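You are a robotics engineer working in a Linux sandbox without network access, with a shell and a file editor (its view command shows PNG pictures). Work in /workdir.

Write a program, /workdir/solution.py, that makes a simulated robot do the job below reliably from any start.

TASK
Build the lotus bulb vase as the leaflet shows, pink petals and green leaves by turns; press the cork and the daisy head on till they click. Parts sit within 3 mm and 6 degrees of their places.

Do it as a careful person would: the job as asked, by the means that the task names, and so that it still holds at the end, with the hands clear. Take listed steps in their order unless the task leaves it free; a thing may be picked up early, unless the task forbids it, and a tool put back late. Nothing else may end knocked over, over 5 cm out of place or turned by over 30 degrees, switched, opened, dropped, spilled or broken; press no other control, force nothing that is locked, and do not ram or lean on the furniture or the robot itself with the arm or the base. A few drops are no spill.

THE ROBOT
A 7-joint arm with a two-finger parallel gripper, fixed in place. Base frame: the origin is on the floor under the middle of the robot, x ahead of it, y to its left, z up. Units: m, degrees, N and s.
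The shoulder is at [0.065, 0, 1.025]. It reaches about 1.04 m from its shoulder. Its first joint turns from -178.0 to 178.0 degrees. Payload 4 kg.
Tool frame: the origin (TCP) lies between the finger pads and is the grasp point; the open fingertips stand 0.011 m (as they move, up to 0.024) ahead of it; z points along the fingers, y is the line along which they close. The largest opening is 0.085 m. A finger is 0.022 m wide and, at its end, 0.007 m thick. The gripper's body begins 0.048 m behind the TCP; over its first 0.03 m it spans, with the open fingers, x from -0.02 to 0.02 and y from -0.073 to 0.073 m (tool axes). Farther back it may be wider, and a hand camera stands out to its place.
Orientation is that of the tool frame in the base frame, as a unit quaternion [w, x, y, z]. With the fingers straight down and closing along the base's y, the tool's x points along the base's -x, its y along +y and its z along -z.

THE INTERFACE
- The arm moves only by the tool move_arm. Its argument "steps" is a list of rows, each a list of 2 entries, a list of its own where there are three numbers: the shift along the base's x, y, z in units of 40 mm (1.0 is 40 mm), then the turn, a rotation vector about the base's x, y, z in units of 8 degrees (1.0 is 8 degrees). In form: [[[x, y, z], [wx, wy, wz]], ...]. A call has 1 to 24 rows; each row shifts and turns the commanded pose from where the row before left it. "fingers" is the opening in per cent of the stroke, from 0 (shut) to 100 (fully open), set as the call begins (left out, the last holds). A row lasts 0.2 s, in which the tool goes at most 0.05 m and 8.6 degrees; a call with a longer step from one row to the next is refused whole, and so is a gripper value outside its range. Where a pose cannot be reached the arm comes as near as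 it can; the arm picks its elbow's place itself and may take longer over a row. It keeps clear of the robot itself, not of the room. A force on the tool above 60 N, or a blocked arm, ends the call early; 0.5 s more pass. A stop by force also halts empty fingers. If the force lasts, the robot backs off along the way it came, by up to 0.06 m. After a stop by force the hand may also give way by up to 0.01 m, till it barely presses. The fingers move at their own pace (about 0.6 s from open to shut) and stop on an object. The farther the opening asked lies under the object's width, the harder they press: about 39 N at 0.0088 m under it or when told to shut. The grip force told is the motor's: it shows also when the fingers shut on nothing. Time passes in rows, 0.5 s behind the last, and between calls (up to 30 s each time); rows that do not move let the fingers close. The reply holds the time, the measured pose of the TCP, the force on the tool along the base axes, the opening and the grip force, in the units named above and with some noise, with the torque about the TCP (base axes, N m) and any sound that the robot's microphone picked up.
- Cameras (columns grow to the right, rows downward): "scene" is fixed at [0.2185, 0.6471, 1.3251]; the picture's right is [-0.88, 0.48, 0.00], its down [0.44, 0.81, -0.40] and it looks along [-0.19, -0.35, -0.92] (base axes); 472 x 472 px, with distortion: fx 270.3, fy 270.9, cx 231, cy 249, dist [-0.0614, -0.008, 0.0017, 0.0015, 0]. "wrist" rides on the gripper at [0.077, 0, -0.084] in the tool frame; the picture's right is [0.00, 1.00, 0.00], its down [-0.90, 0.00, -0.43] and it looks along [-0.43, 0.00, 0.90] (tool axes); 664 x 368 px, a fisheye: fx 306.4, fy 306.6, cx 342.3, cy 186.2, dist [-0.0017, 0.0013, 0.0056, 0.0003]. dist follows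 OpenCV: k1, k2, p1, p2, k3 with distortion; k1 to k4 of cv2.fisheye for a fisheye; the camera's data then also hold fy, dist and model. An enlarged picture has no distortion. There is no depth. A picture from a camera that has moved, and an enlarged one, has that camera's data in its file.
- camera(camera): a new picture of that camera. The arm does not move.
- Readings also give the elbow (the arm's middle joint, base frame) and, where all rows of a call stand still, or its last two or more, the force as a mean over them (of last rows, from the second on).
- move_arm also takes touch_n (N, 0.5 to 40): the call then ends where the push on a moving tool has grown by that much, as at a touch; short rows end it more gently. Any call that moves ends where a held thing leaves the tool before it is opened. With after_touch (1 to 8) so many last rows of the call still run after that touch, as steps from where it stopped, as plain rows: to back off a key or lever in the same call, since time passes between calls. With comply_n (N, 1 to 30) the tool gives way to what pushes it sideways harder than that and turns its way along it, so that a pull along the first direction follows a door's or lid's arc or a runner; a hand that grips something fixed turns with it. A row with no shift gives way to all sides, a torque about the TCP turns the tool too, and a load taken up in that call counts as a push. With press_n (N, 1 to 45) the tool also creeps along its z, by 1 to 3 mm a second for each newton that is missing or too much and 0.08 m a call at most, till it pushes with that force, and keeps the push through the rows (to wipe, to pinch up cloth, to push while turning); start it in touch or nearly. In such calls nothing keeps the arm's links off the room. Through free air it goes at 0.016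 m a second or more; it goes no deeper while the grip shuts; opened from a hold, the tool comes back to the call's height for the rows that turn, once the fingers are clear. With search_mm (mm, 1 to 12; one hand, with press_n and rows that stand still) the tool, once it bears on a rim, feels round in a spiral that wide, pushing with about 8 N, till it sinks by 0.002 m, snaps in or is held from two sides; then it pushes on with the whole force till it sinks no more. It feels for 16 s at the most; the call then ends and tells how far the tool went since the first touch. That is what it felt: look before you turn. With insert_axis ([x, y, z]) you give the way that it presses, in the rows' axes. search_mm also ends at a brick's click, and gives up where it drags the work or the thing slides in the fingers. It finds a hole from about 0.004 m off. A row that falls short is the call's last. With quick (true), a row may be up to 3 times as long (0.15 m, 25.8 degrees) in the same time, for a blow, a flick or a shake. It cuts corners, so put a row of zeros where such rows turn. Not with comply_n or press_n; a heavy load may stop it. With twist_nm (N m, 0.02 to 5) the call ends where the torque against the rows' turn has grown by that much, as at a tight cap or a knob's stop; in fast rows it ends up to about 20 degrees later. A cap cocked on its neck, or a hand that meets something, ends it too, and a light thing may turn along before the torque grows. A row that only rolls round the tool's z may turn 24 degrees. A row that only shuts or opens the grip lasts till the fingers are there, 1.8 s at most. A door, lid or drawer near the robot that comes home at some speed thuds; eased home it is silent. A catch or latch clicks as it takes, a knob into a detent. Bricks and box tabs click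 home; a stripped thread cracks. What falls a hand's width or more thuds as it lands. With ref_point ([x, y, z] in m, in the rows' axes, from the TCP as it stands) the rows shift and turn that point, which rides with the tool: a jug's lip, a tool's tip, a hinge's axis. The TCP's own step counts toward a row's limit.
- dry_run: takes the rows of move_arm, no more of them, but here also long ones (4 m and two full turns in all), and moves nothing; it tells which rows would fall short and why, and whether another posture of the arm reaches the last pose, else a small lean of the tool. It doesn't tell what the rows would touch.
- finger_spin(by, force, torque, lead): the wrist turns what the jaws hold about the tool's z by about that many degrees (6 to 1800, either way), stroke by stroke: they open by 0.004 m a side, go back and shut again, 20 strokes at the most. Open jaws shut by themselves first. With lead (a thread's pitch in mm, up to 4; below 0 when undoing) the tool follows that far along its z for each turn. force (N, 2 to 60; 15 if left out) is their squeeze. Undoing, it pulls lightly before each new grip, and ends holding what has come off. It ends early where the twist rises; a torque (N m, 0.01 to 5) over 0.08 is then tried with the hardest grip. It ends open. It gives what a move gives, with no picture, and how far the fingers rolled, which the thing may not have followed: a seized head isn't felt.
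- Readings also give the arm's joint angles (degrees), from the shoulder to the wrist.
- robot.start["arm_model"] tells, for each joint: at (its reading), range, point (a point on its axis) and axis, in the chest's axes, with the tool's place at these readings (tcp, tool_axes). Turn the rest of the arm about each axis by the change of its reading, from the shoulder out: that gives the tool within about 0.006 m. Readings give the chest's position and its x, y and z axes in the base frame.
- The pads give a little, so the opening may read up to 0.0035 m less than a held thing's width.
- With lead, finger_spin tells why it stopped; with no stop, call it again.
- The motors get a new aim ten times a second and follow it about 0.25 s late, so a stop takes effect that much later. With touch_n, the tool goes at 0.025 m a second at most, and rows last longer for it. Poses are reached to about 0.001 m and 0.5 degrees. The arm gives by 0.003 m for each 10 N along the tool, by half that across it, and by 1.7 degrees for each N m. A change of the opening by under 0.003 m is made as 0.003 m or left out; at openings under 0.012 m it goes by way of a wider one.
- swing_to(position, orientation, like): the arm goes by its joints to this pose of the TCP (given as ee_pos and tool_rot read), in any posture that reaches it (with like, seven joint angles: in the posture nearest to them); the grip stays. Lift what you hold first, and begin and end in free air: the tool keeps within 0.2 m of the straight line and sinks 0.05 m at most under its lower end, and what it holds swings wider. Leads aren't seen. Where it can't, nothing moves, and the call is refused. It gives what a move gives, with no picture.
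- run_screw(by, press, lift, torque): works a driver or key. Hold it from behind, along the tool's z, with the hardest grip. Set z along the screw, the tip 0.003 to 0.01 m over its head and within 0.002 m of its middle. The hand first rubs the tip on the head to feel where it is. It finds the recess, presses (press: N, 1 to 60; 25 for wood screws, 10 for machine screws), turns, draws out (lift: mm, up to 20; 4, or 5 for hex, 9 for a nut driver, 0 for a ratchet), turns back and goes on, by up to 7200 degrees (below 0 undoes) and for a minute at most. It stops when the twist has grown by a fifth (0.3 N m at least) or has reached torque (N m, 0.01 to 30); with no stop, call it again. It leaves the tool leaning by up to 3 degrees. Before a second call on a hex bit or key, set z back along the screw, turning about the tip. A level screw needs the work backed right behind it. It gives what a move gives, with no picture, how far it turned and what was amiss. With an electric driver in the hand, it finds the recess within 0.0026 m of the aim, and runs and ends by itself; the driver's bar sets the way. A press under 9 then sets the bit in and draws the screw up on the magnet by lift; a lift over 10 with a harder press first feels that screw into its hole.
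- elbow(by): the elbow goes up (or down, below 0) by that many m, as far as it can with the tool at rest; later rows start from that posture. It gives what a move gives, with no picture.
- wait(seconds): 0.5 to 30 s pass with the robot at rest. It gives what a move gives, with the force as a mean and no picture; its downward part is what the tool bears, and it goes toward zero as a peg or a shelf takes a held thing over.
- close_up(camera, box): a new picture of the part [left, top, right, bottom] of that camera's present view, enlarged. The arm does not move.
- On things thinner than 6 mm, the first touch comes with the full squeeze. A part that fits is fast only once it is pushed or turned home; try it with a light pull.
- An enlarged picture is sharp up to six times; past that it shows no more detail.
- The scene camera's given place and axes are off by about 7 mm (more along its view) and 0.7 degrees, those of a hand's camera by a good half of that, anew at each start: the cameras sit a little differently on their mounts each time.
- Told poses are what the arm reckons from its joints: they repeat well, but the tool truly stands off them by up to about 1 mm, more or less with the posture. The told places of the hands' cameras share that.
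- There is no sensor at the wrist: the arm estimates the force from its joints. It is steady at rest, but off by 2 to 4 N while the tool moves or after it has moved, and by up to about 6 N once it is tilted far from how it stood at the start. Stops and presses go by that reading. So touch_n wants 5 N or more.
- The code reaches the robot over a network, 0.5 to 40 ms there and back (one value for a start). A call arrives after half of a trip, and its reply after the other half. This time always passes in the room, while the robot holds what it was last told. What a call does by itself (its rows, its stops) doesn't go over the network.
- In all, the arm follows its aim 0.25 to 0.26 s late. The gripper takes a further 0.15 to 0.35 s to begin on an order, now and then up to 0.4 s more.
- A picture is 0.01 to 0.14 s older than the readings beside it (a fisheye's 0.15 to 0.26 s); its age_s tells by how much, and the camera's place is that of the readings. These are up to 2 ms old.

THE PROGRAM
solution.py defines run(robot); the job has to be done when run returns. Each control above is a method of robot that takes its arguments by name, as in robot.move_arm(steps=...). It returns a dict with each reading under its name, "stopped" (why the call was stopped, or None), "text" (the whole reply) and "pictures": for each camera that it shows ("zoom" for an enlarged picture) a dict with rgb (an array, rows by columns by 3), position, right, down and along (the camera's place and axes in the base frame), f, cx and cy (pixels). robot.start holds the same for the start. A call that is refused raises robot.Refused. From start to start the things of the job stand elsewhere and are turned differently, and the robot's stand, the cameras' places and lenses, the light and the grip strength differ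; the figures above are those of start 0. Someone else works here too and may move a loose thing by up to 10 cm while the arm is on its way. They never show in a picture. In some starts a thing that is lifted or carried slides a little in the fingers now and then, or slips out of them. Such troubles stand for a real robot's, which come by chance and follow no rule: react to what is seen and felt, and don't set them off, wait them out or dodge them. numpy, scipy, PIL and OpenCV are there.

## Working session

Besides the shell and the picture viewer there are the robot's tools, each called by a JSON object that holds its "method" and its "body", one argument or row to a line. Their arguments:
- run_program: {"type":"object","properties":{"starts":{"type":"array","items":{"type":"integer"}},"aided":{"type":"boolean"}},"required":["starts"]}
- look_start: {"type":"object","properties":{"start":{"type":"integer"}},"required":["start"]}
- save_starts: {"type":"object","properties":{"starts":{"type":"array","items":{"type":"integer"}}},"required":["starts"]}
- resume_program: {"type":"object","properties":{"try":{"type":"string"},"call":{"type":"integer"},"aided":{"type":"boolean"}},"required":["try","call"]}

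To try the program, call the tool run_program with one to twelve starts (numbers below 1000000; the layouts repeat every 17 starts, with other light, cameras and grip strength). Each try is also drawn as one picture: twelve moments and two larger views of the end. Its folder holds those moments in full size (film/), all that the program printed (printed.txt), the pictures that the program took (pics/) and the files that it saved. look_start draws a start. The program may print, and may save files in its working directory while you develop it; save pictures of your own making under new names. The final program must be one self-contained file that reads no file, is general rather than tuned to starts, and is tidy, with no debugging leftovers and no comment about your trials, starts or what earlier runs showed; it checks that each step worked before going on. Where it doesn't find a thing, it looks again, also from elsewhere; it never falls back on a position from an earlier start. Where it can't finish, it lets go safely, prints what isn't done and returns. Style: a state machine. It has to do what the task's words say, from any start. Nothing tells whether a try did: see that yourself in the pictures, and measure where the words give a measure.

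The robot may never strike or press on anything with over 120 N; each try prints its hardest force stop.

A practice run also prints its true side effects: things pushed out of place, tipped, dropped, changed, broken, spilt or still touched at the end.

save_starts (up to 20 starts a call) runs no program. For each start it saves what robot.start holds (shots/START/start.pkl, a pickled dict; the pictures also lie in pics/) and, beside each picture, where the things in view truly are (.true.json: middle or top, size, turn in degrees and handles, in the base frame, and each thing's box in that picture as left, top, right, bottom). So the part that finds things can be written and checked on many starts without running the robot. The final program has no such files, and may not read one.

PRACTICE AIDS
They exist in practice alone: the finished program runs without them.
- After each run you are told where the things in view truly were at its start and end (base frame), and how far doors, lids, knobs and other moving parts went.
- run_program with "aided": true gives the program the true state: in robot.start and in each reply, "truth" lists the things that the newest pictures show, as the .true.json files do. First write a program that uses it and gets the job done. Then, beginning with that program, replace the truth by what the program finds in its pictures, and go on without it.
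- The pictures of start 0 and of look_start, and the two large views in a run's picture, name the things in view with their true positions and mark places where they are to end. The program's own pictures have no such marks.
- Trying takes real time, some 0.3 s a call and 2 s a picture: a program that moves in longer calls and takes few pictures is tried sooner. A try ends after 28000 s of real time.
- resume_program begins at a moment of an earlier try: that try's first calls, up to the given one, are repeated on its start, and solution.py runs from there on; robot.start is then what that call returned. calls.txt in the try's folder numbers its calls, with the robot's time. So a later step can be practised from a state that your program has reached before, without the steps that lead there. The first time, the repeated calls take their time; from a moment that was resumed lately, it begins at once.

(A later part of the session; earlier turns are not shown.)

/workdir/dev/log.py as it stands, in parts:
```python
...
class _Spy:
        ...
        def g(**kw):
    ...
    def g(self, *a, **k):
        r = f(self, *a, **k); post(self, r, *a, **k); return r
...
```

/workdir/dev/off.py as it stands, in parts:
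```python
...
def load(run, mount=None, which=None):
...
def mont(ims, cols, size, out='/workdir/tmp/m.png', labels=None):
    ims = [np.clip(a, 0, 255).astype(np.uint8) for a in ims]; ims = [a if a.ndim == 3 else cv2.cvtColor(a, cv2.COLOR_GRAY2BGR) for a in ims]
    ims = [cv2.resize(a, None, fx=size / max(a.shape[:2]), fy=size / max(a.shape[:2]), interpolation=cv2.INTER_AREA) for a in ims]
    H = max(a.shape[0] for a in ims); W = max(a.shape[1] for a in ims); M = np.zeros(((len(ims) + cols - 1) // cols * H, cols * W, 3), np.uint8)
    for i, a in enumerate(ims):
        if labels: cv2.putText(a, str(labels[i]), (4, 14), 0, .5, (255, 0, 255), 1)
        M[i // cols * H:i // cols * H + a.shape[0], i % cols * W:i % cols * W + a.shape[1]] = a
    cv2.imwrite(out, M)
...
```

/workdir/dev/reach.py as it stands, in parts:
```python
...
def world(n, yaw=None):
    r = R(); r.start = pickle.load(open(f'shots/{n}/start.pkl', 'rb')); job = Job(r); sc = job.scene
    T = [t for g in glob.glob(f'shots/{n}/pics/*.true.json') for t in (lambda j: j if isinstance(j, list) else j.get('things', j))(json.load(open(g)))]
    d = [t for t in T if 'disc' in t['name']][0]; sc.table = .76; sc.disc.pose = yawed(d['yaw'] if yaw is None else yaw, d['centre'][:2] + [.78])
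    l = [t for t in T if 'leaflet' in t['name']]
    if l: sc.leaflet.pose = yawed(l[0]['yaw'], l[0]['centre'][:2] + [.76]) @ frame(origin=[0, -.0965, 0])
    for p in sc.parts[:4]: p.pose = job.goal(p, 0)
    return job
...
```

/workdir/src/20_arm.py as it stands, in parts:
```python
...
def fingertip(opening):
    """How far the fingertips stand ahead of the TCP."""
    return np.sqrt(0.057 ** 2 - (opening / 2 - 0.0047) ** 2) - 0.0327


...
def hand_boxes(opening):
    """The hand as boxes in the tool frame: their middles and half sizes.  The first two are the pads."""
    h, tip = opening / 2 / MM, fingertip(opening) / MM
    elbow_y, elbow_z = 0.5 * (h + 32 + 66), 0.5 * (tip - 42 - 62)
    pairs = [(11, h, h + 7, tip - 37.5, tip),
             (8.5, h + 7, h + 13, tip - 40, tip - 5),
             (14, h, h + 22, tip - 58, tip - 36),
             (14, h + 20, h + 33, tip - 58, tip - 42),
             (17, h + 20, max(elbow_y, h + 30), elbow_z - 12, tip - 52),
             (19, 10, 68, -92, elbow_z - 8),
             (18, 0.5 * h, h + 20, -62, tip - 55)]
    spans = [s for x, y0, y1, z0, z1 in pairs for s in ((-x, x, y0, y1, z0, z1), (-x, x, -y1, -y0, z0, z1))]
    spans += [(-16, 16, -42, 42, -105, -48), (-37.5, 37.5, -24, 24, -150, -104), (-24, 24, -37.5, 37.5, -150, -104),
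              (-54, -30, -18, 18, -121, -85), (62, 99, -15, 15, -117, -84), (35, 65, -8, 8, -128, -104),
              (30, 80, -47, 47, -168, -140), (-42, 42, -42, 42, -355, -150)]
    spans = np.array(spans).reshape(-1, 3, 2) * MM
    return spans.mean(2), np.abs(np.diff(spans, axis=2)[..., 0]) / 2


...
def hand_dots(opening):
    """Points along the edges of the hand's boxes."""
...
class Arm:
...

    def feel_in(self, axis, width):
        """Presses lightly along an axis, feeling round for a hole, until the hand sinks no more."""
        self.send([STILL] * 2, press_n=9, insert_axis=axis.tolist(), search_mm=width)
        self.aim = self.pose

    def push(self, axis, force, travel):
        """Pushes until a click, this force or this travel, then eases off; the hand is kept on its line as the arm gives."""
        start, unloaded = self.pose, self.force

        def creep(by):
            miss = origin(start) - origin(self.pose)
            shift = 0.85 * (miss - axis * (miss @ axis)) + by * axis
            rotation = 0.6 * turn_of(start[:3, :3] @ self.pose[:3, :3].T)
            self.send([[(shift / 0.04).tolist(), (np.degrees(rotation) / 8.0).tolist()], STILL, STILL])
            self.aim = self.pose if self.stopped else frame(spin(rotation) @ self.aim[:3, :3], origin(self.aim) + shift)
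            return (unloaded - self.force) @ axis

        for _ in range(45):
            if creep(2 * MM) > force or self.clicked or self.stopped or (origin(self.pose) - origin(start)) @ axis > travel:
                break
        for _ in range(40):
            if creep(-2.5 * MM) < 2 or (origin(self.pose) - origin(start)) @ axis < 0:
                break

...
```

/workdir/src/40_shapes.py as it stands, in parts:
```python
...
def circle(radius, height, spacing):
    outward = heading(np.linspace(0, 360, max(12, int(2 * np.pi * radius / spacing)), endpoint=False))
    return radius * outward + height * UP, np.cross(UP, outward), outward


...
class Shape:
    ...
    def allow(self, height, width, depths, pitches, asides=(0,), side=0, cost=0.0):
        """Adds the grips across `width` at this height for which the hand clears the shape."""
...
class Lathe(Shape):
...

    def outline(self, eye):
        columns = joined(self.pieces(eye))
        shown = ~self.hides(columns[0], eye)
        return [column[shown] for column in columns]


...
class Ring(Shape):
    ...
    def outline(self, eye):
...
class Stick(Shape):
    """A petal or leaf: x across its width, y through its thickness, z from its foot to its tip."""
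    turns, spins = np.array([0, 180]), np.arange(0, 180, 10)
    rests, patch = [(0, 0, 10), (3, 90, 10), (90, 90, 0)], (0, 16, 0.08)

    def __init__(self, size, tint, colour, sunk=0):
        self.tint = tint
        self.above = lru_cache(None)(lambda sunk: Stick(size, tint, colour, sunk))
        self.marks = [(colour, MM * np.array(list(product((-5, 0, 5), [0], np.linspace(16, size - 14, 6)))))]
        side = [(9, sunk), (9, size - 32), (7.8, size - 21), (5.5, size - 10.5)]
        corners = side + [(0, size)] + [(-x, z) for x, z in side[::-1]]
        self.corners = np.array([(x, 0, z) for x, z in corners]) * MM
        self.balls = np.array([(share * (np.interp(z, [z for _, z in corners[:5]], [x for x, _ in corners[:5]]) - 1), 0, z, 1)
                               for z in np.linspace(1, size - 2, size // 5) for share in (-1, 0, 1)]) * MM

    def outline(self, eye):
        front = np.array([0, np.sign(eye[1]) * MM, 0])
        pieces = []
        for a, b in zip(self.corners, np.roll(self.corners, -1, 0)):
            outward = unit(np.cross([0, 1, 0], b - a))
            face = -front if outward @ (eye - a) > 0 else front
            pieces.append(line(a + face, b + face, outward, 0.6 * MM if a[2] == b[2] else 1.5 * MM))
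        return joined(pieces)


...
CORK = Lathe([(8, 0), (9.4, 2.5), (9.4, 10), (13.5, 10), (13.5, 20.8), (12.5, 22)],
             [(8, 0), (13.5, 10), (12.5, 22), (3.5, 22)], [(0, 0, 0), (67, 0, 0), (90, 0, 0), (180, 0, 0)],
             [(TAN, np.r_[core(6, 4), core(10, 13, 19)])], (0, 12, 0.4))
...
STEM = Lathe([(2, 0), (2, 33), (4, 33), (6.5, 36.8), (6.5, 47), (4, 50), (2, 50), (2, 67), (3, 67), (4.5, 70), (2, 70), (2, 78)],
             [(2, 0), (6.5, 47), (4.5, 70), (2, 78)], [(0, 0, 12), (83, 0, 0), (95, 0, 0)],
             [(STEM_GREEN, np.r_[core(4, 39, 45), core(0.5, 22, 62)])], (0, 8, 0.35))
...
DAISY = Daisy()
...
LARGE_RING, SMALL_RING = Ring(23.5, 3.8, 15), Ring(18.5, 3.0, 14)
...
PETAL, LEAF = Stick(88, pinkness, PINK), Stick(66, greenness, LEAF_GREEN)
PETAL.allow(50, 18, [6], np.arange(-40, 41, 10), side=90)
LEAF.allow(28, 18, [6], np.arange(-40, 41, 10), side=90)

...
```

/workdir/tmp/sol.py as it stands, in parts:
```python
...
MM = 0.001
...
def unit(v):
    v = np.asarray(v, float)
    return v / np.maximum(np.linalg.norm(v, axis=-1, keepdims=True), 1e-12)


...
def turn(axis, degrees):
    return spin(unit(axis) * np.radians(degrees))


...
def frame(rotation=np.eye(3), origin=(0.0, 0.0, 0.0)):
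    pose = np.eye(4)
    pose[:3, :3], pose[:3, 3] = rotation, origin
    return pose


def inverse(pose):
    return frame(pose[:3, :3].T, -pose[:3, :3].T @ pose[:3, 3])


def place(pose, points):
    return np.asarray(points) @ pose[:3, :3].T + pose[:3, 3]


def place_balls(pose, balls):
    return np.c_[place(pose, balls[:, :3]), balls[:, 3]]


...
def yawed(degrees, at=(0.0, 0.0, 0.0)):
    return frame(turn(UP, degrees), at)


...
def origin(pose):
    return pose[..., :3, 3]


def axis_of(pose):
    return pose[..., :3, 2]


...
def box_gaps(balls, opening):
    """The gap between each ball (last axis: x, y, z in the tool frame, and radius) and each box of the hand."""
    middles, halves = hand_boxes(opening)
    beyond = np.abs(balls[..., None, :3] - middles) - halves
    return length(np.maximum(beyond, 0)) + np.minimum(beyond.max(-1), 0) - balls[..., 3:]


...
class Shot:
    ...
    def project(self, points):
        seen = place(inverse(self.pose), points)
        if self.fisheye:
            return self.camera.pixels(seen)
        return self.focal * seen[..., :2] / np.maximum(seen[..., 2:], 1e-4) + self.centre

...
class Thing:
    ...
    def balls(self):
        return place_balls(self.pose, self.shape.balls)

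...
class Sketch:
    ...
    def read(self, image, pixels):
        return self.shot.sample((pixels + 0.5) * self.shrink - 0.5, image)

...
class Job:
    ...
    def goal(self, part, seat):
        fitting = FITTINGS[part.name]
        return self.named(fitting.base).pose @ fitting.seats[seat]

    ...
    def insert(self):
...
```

View /workdir/tmp/m.png

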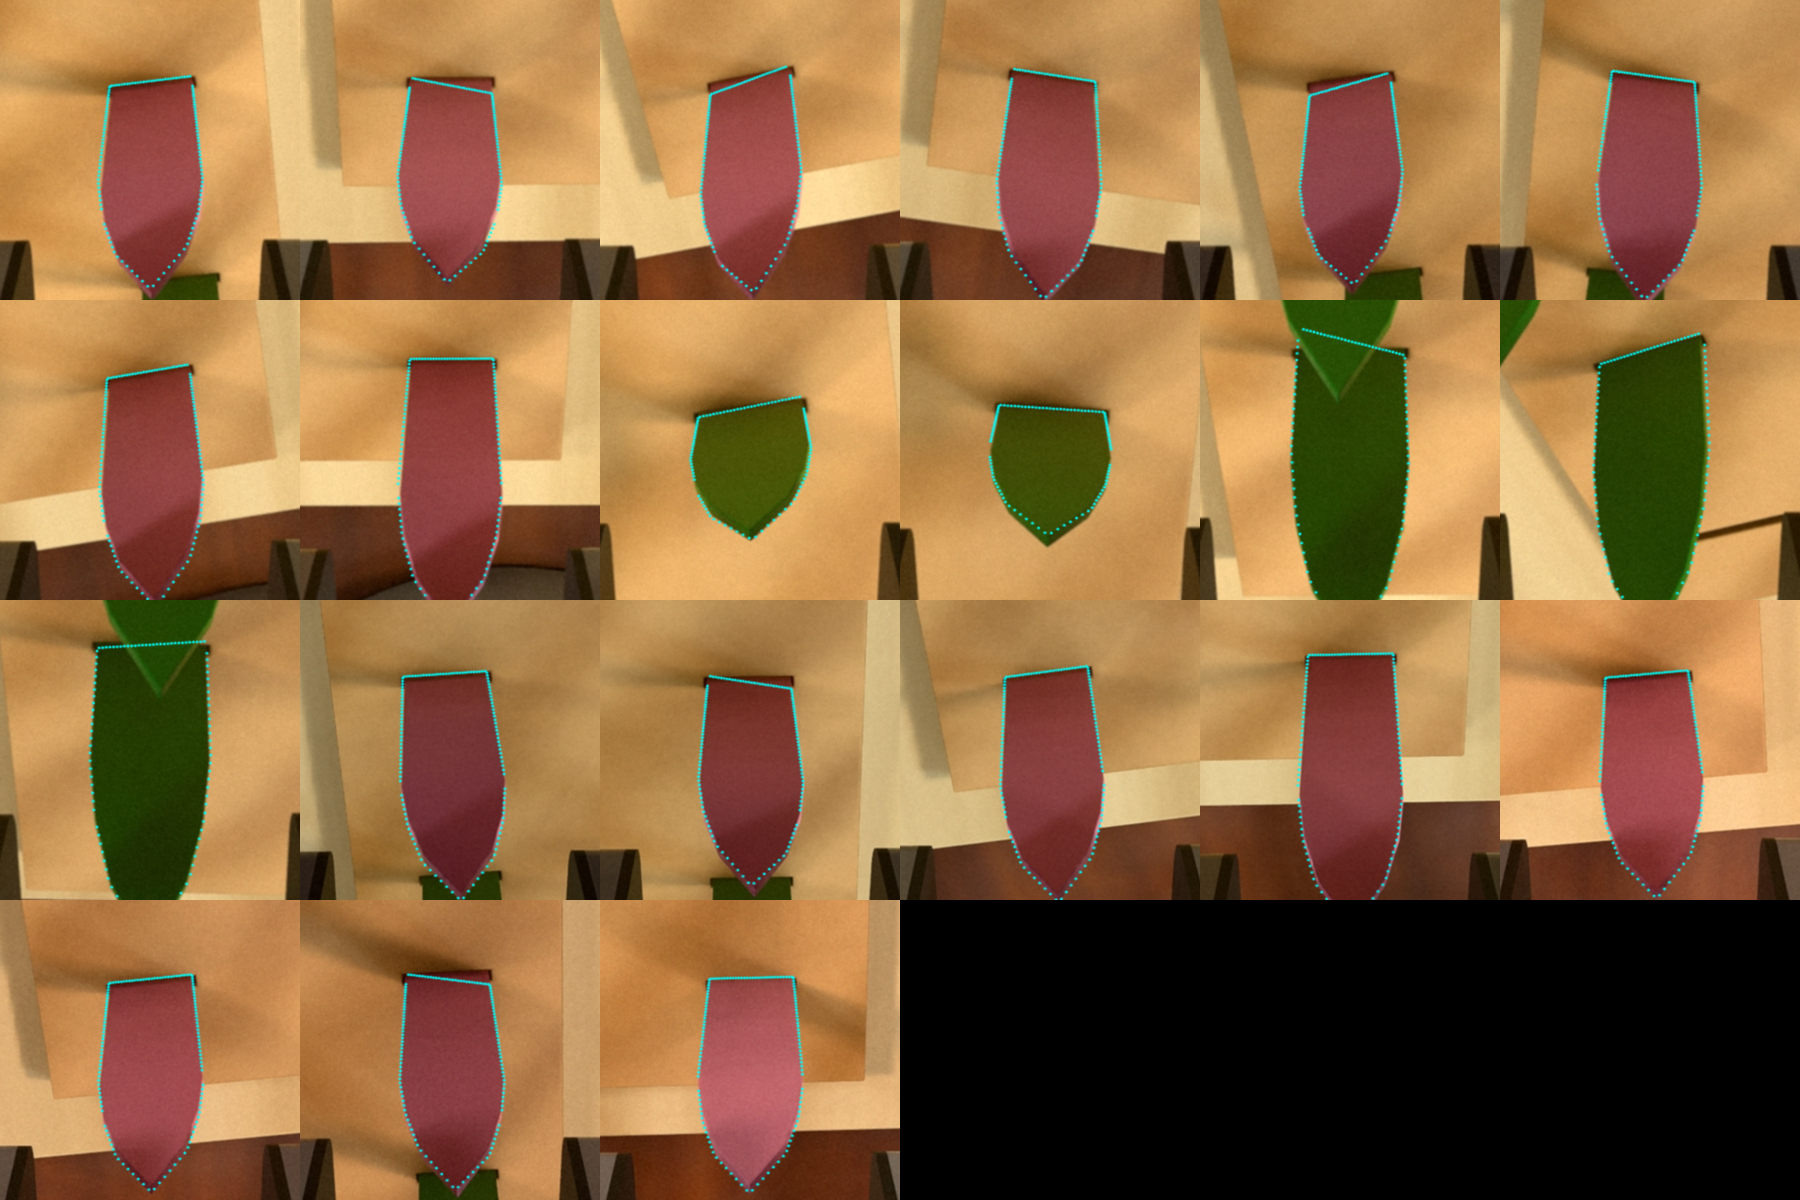

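```bash
cd /workdir
python3 - <<'EOF'
import re
p='/workdir/src/20_arm.py'; s=open(p).read()
a=s.index("    h, tip = opening / 2 / MM"); b=s.index("    spans = [s for x")
s=s[:a]+'''    h, tip = opening / 2 / MM, fingertip(opening) / MM
    swung = np.arcsin(37.8 / 57) - np.arcsin((h - 4.7) / 57) - 0.13
    knuckle = np.array([30.6 + 31.8 * np.cos(swung), -83.8 + 31.8 * np.sin(swung)])
    pairs = [(11, h, h + 7, tip - 37.5, tip),
             (8.5, h + 7, h + 13, tip - 40, tip - 5),
             (14, h, h + 22, tip - 58, tip - 36),
             (19, 0.5 * h + 3, h + 14, -80, tip - 42),
             (14, 24, knuckle[0] + 5, -95, knuckle[1])]
    pairs += [(14, y - 12, y + 7, z - 8, z + 8) for y, z in np.linspace([h + 26, tip - 51], knuckle, 4)]
'''+s[b:]
a=s.index("    def feel_in"); b=s.index("    def push(")
s=s[:a]+s[b:]
open(p,'w').write(s)

p='/workdir/src/40_shapes.py'; s=open(p).read()
s=s.replace('''    turns, spins = np.array([0, 180]), np.arange(0, 180, 10)
    rests, patch = [(0, 0, 10), (3, 90, 10), (90, 90, 0)], (0, 16, 0.08)
''','''    turns = np.array([0, 180])
    rests, patch = [(0, 90, 10), (2.7, 90, 10), (90, 90, 0)], (0, 16, 0.08)
''')
a=s.index("        side = [(9, sunk)"); b=s.index("    def outline(self, eye):\n        front")
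s=s[:a]+'''        side = ([(9, sunk)] if sunk else [(7.4, 0), (9, 1.6)]) + [(9, size - 32), (7.8, size - 21), (5.5, size - 10.5), (0, size)]
        self.corners = np.array([(x, 0, z) for x, z in side + [(-x, z) for x, z in side[-2::-1]]]) * MM
        widths, heights = zip(*side)
        self.balls = np.array([(share * (np.interp(z, heights, widths) - 1), 0, z, 1)
                               for z in np.linspace(1, size - 2, size // 5) for share in (-1, 0, 1)]) * MM

'''+s[b:]
s=s.replace('''PETAL.allow(50, 18, [6], np.arange(-40, 41, 10), side=90)
LEAF.allow(28, 18, [6], np.arange(-40, 41, 10), side=90)''','''PETAL.allow(40, 18, [6], np.arange(-30, 31, 5), side=90)
LEAF.allow(28, 18, [6], np.arange(-30, 31, 5), side=90)
LEAF.allow(30, 18, [4], np.arange(-20, 21, 5), asides=(-6, 6), side=90)''')
open(p,'w').write(s)
EOF
cat > tmp/a.py <<'EOF'
import sys; sys.path.insert(0,'/workdir/dev')
from off import *
for n in 'BULB CORK STEM DAISY LARGE_RING SMALL_RING PETAL LEAF'.split(): print(n,len(getattr(sol,n).grips),end='; ')
S=load('runs/024_start11',which=[1,2,4])
import itertools
ims=[]
for run,n in (('024_start11',2),('024_start11',44),('024_start11',43)):
    s=load('runs/'+run,which=[1,n])[n]; im=s.rgb[:,:,::-1].copy()
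    d=hand_dots(s.opening); d=d[d[:,2]>-.075]
    for u in s.project(place(s.hand,d)): cv2.circle(im,tuple(np.round(u).astype(int).tolist()),1,(255,255,0),-1)
    ims.append((255*(im/255.)**.6))
mont(ims,3,600)
EOF
python3 tmp/a.py; cd dev; sed -i "s#f'shots/#f'/workdir/shots/#g" reach.py; time python3 reach.py
```

```text
BULB 25; CORK 60; STEM 90; DAISY 6; LARGE_RING 1; SMALL_RING 2; PETAL 13; LEAF 31;  0 r0.58  -3   0.1( 10,g16,e18)  0.0( 20,g15,e42)  0.1( 10,g16,e18)  0.0( 20,g15,e47) |      ---          0.1( 40,g 7,e27)  0.1( 40,g 7,e23)      ---         |
 1 r0.52  -4   0.1( 15,g16,e26)  0.1( 20,g15,e47)  0.1(  5,g11,e20)  0.0( 20,g15,e42) |  0.4( 25,g 4,e18)  0.1( 40,g 7,e22)  0.2( 40,g 7,e15)  0.3( 25,g 4,e22) |
 2 r0.57   1   0.1( 10,g16,e23)  0.0( 20,g15,e46)  0.1( 10,g16,e17)  0.0( 20,g15,e45) |  0.9( 20,g 4,e16)  0.1( 40,g 7,e24)  0.3( 25,g 4,e18)  0.8( 20,g 4,e15) |
 3 r0.58  16   0.1( 10,g16,e18)  0.0( 20,g15,e41)  0.1( 10,g16,e19)  0.0( 20,g15,e33) |  0.4( 25,g 4,e16)  1.1( 35,g 2,e11)  0.3( 25,g 4,e31)      ---         |
 4 r0.59 -10   0.1(  5,g12,e24)  0.1( 20,g15,e36)  0.1( 10,g16,e20)  0.0( 20,g15,e47) |      ---          0.1( 40,g 7,e32)  0.2( 40,g 7,e19)      ---         |
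 5 r0.56   4   0.1(  0,g 7,e46)  0.1( 20,g15,e47)  0.2( 10,g16,e16)  0.0( 20,g15,e44) |  1.0( 20,g 4,e21)  0.1( 40,g 7,e22)  0.3( 25,g 4,e20)  0.8( 20,g 4,e16) |
 6 r0.50   5   0.1( 20,g15,e20)  0.0( 20,g15,e40)  0.1(  5,g11,e18)  0.1( 20,g15,e45) |  0.3( 25,g 4,e22)  1.1( 30,g 2,e14)  0.1( 40,g 7,e19)  0.4( 25,g 4,e21) |
 7 r0.64   4   0.2(  0,g 7,e15)  0.0( 20,g15,e37)  0.1( 10,g16,e25)  0.0( 20,g15,e28) |      ---          0.1( 40,g 7,e22)  0.3( 25,g 4,e27)      ---         |
 8 r0.54  -1   0.1( 15,g16,e20)  0.0( 20,g15,e47)  0.1(  5,g11,e22)  0.0( 20,g15,e47) |  0.4( 25,g 4,e14)  0.1( 40,g 7,e23)  0.1( 40,g 7,e22)  0.4( 25,g 4,e15) |
 9 r0.46   2   0.1( 20,g15,e27)  0.1( 20,g15,e37)  0.2(  5,g11,e14)  0.0( 20,g15,e40) |  0.9( 35,g 2,e19)  0.6( 25,g 4,e11)  0.4( 25,g 4,e14)  0.3( 25,g 4,e16) |
10 r0.51   1   0.1( 15,g16,e27)  0.1( 20,g15,e43)  0.1(  5,g11,e19)  0.0( 20,g15,e45) |  0.4( 25,g 4,e22)  0.2( 40,g 7,e16)  0.4( 25,g 4,e16)  0.3( 25,g 4,e19) |
11 r0.55   5   0.4(  5,g 4,e39)  0.1( 20,g15,e45)  0.1(  5,g11,e23)  0.0( 20,g15,e45) |  0.4( 25,g 4,e16)  0.1( 40,g 7,e19)  0.3( 25,g 4,e20)  0.8( 20,g 4,e19) |
12 r0.50  11   0.1( 20,g15,e19)  0.1( 20,g15,e36)  0.1(  5,g11,e19)  0.0( 20,g15,e41) |  0.4( 25,g 4,e28)  1.1( 35,g 2,e10)  0.3( 25,g 4,e22)  0.4( 25,g 4,e13) |
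13 r0.58 -10   0.2( 10,g16,e15)  0.1( 20,g15,e37)  0.1( 10,g16,e19)  0.0( 20,g15,e45) |      ---          0.1( 40,g 7,e32)  0.2( 40,g 7,e19)  0.8( 20,g 4,e16) |
14 r0.49   5   0.1( 20,g15,e22)  0.1( 20,g15,e38)  0.1(  5,g11,e17)  0.0( 20,g15,e43) |  0.4( 25,g 4,e28)  1.1( 35,g 2,e11)  0.3( 25,g 4,e17)  0.4( 25,g 4,e16) |
15 r0.63  14   0.1(  0,g 7,e21)  0.1( 20,g15,e47)  0.2( 15,g16,e16)  0.0( 20,g15,e20) |      ---          0.2( 40,g 7,e15)  0.3( 25,g 4,e34)      ---         |
16 r0.56  -7   0.2( 10,g16,e27)  0.1( 20,g15,e42)  0.2( 10,g16,e16)  0.0( 20,g15,e44) |      ---          0.1( 40,g 7,e30)  0.2( 40,g 7,e20)  0.4( 25,g 4,e15) |
real	0m9.547s
user	0m9.675s
sys	0m0.040s
```

View /workdir/tmp/m.png

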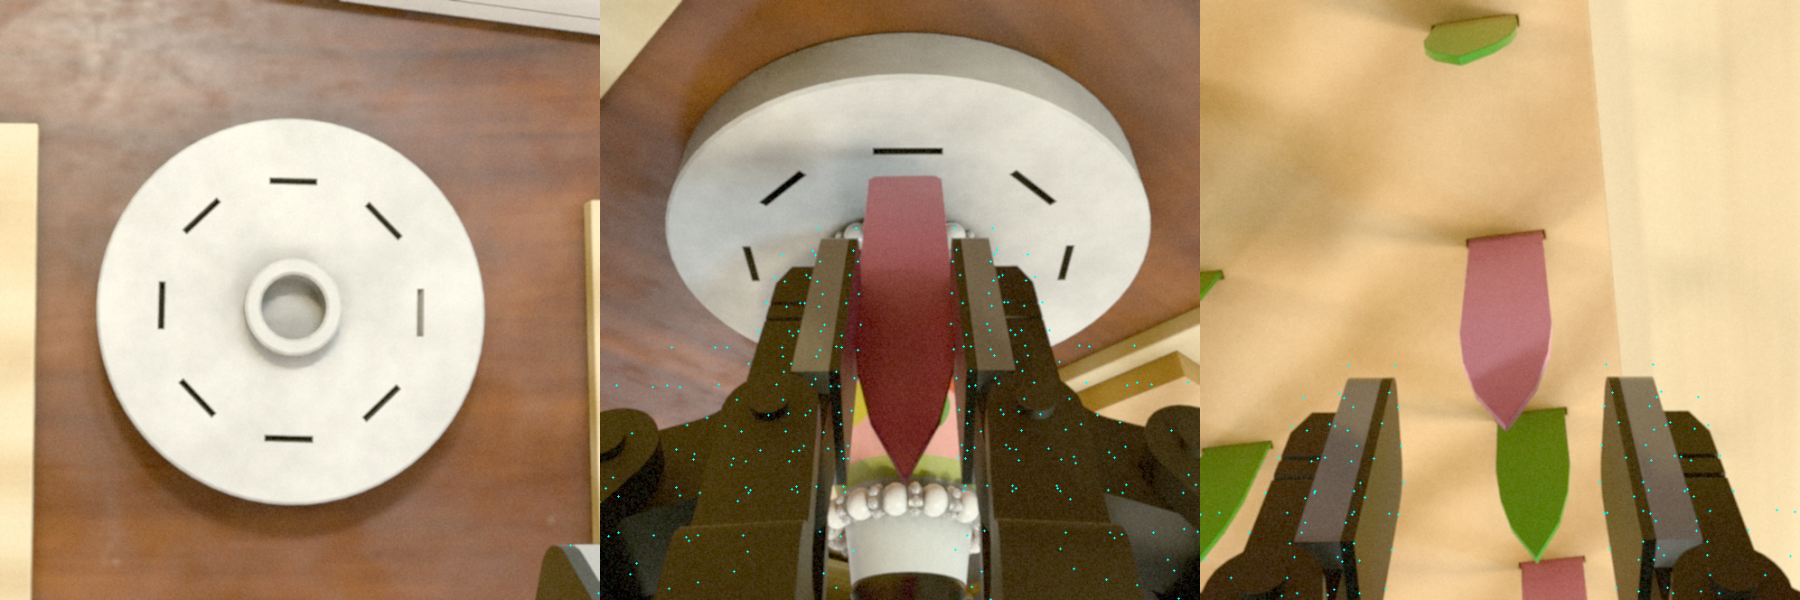

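```bash
cd /workdir && cat > tmp/a.py <<'EOF'
import sys; sys.path.insert(0,'/workdir/dev')
from reach import *
job=world(7); sc=job.scene
for k,p in enumerate(sc.parts[4:8]): p.pose=job.goal(p,k)@frame(turn([1,0,0],-4))
leaf=sc.parts[8]; g=job.goal(leaf,0)
for gr in LEAF.grips:
  for tw in (0,180):
    H=g@yawed(tw)@gr.hand; out=unit((origin(g)-origin(sc.disc.pose))*[1,1,0]); lean=np.degrees(np.arcsin(-axis_of(H)@out))
    if lean>21 or H[:3,0]@out<0: continue
    r='lean %3.0f o%s'%(lean,np.round(origin(inverse(gr.hand)@frame(origin=[0,0,.03]))*1000))
    for p in (sc.parts[1],sc.parts[3],sc.parts[4]):
      for o in (gr.opening,gr.width):
        G=box_gaps(place_balls(inverse(H),p.balls()),o); r+=' %s %5.1f b%2d'%(p.name[:4],G.min()*1000,G.min(0).argmin())
    print(r)
EOF
python3 tmp/a.py
```

```text
lean -10 o[ 1.  0. 16.] bulb  -2.1 b21 bulb  -2.1 b21 cork -12.0 b21 cork -12.0 b21 peta   0.1 b10 peta   4.6 b12
lean  -5 o[ 1.  0. 16.] bulb   2.9 b21 bulb   2.9 b21 cork  -8.4 b21 cork  -8.4 b21 peta  -0.4 b10 peta   4.0 b12
lean   0 o[ 1. -0. 16.] bulb   8.0 b21 bulb   8.0 b21 cork  -4.0 b21 cork  -4.0 b21 peta  -0.7 b10 peta   3.7 b12
lean   5 o[ 1.  0. 16.] bulb  12.1 b21 bulb  11.7 b 7 cork   0.1 b21 cork   0.1 b21 peta  -0.7 b10 peta   3.7 b12
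lean  10 o[ 0.  0. 16.] bulb  16.3 b 7 bulb  15.1 b 7 cork   8.1 b21 cork   8.1 b21 peta  -0.4 b10 peta   3.9 b12
lean  15 o[ 0.  0. 16.] bulb  19.8 b 7 bulb  18.6 b 7 cork  18.1 b21 cork  18.1 b21 peta   0.1 b10 peta   4.5 b12
lean  20 o[ 0.  0. 16.] bulb  22.3 b 0 bulb  20.6 b 0 cork  28.1 b21 cork  28.1 b21 peta   0.1 b10 peta   4.8 b10
lean   0 o[-6. -0. 20.] bulb  11.9 b21 bulb  11.9 b21 cork  -0.1 b21 cork  -0.1 b21 peta   0.1 b10 peta   5.5 b10
lean   0 o[ 6. -0. 20.] bulb   5.9 b 6 bulb   4.6 b 6 cork  -0.2 b21 cork  -0.2 b21 peta   0.1 b10 peta   5.5 b10
lean   5 o[-6.  0. 20.] bulb  16.4 b21 bulb  16.4 b21 cork   5.8 b21 cork   5.8 b21 peta   0.1 b10 peta   5.6 b10
lean   5 o[ 6.  0. 20.] bulb   9.7 b 7 bulb   8.4 b 7 cork   4.1 b21 cork   4.1 b21 peta   0.1 b10 peta   5.6 b10
lean  10 o[-6.  0. 20.] bulb  23.6 b 7 bulb  22.5 b 7 cork  15.6 b21 cork  15.6 b21 peta   0.1 b10 peta   5.7 b10
lean  10 o[ 6.  0. 20.] bulb  13.6 b 7 bulb  12.3 b 7 cork   9.1 b21 cork   9.1 b21 peta   0.1 b10 peta   5.7 b10
lean  15 o[-6.  0. 20.] bulb  27.0 b 7 bulb  25.9 b 7 cork  25.5 b21 cork  25.5 b21 peta   0.4 b10 peta   6.1 b10
lean  15 o[ 6.  0. 20.] bulb  16.1 b 0 bulb  14.1 b 0 cork  17.2 b21 cork  17.2 b21 peta   0.1 b10 peta   6.1 b10
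lean  20 o[-6.  0. 20.] bulb  28.0 b 1 bulb  26.5 b 1 cork  35.3 b21 cork  35.3 b21 peta   3.6 b10 peta   7.3 b10
lean  20 o[ 6.  0. 20.] bulb  16.6 b 0 bulb  14.7 b 0 cork  26.7 b21 cork  26.7 b21 peta   0.6 b10 peta   6.6 b10
```

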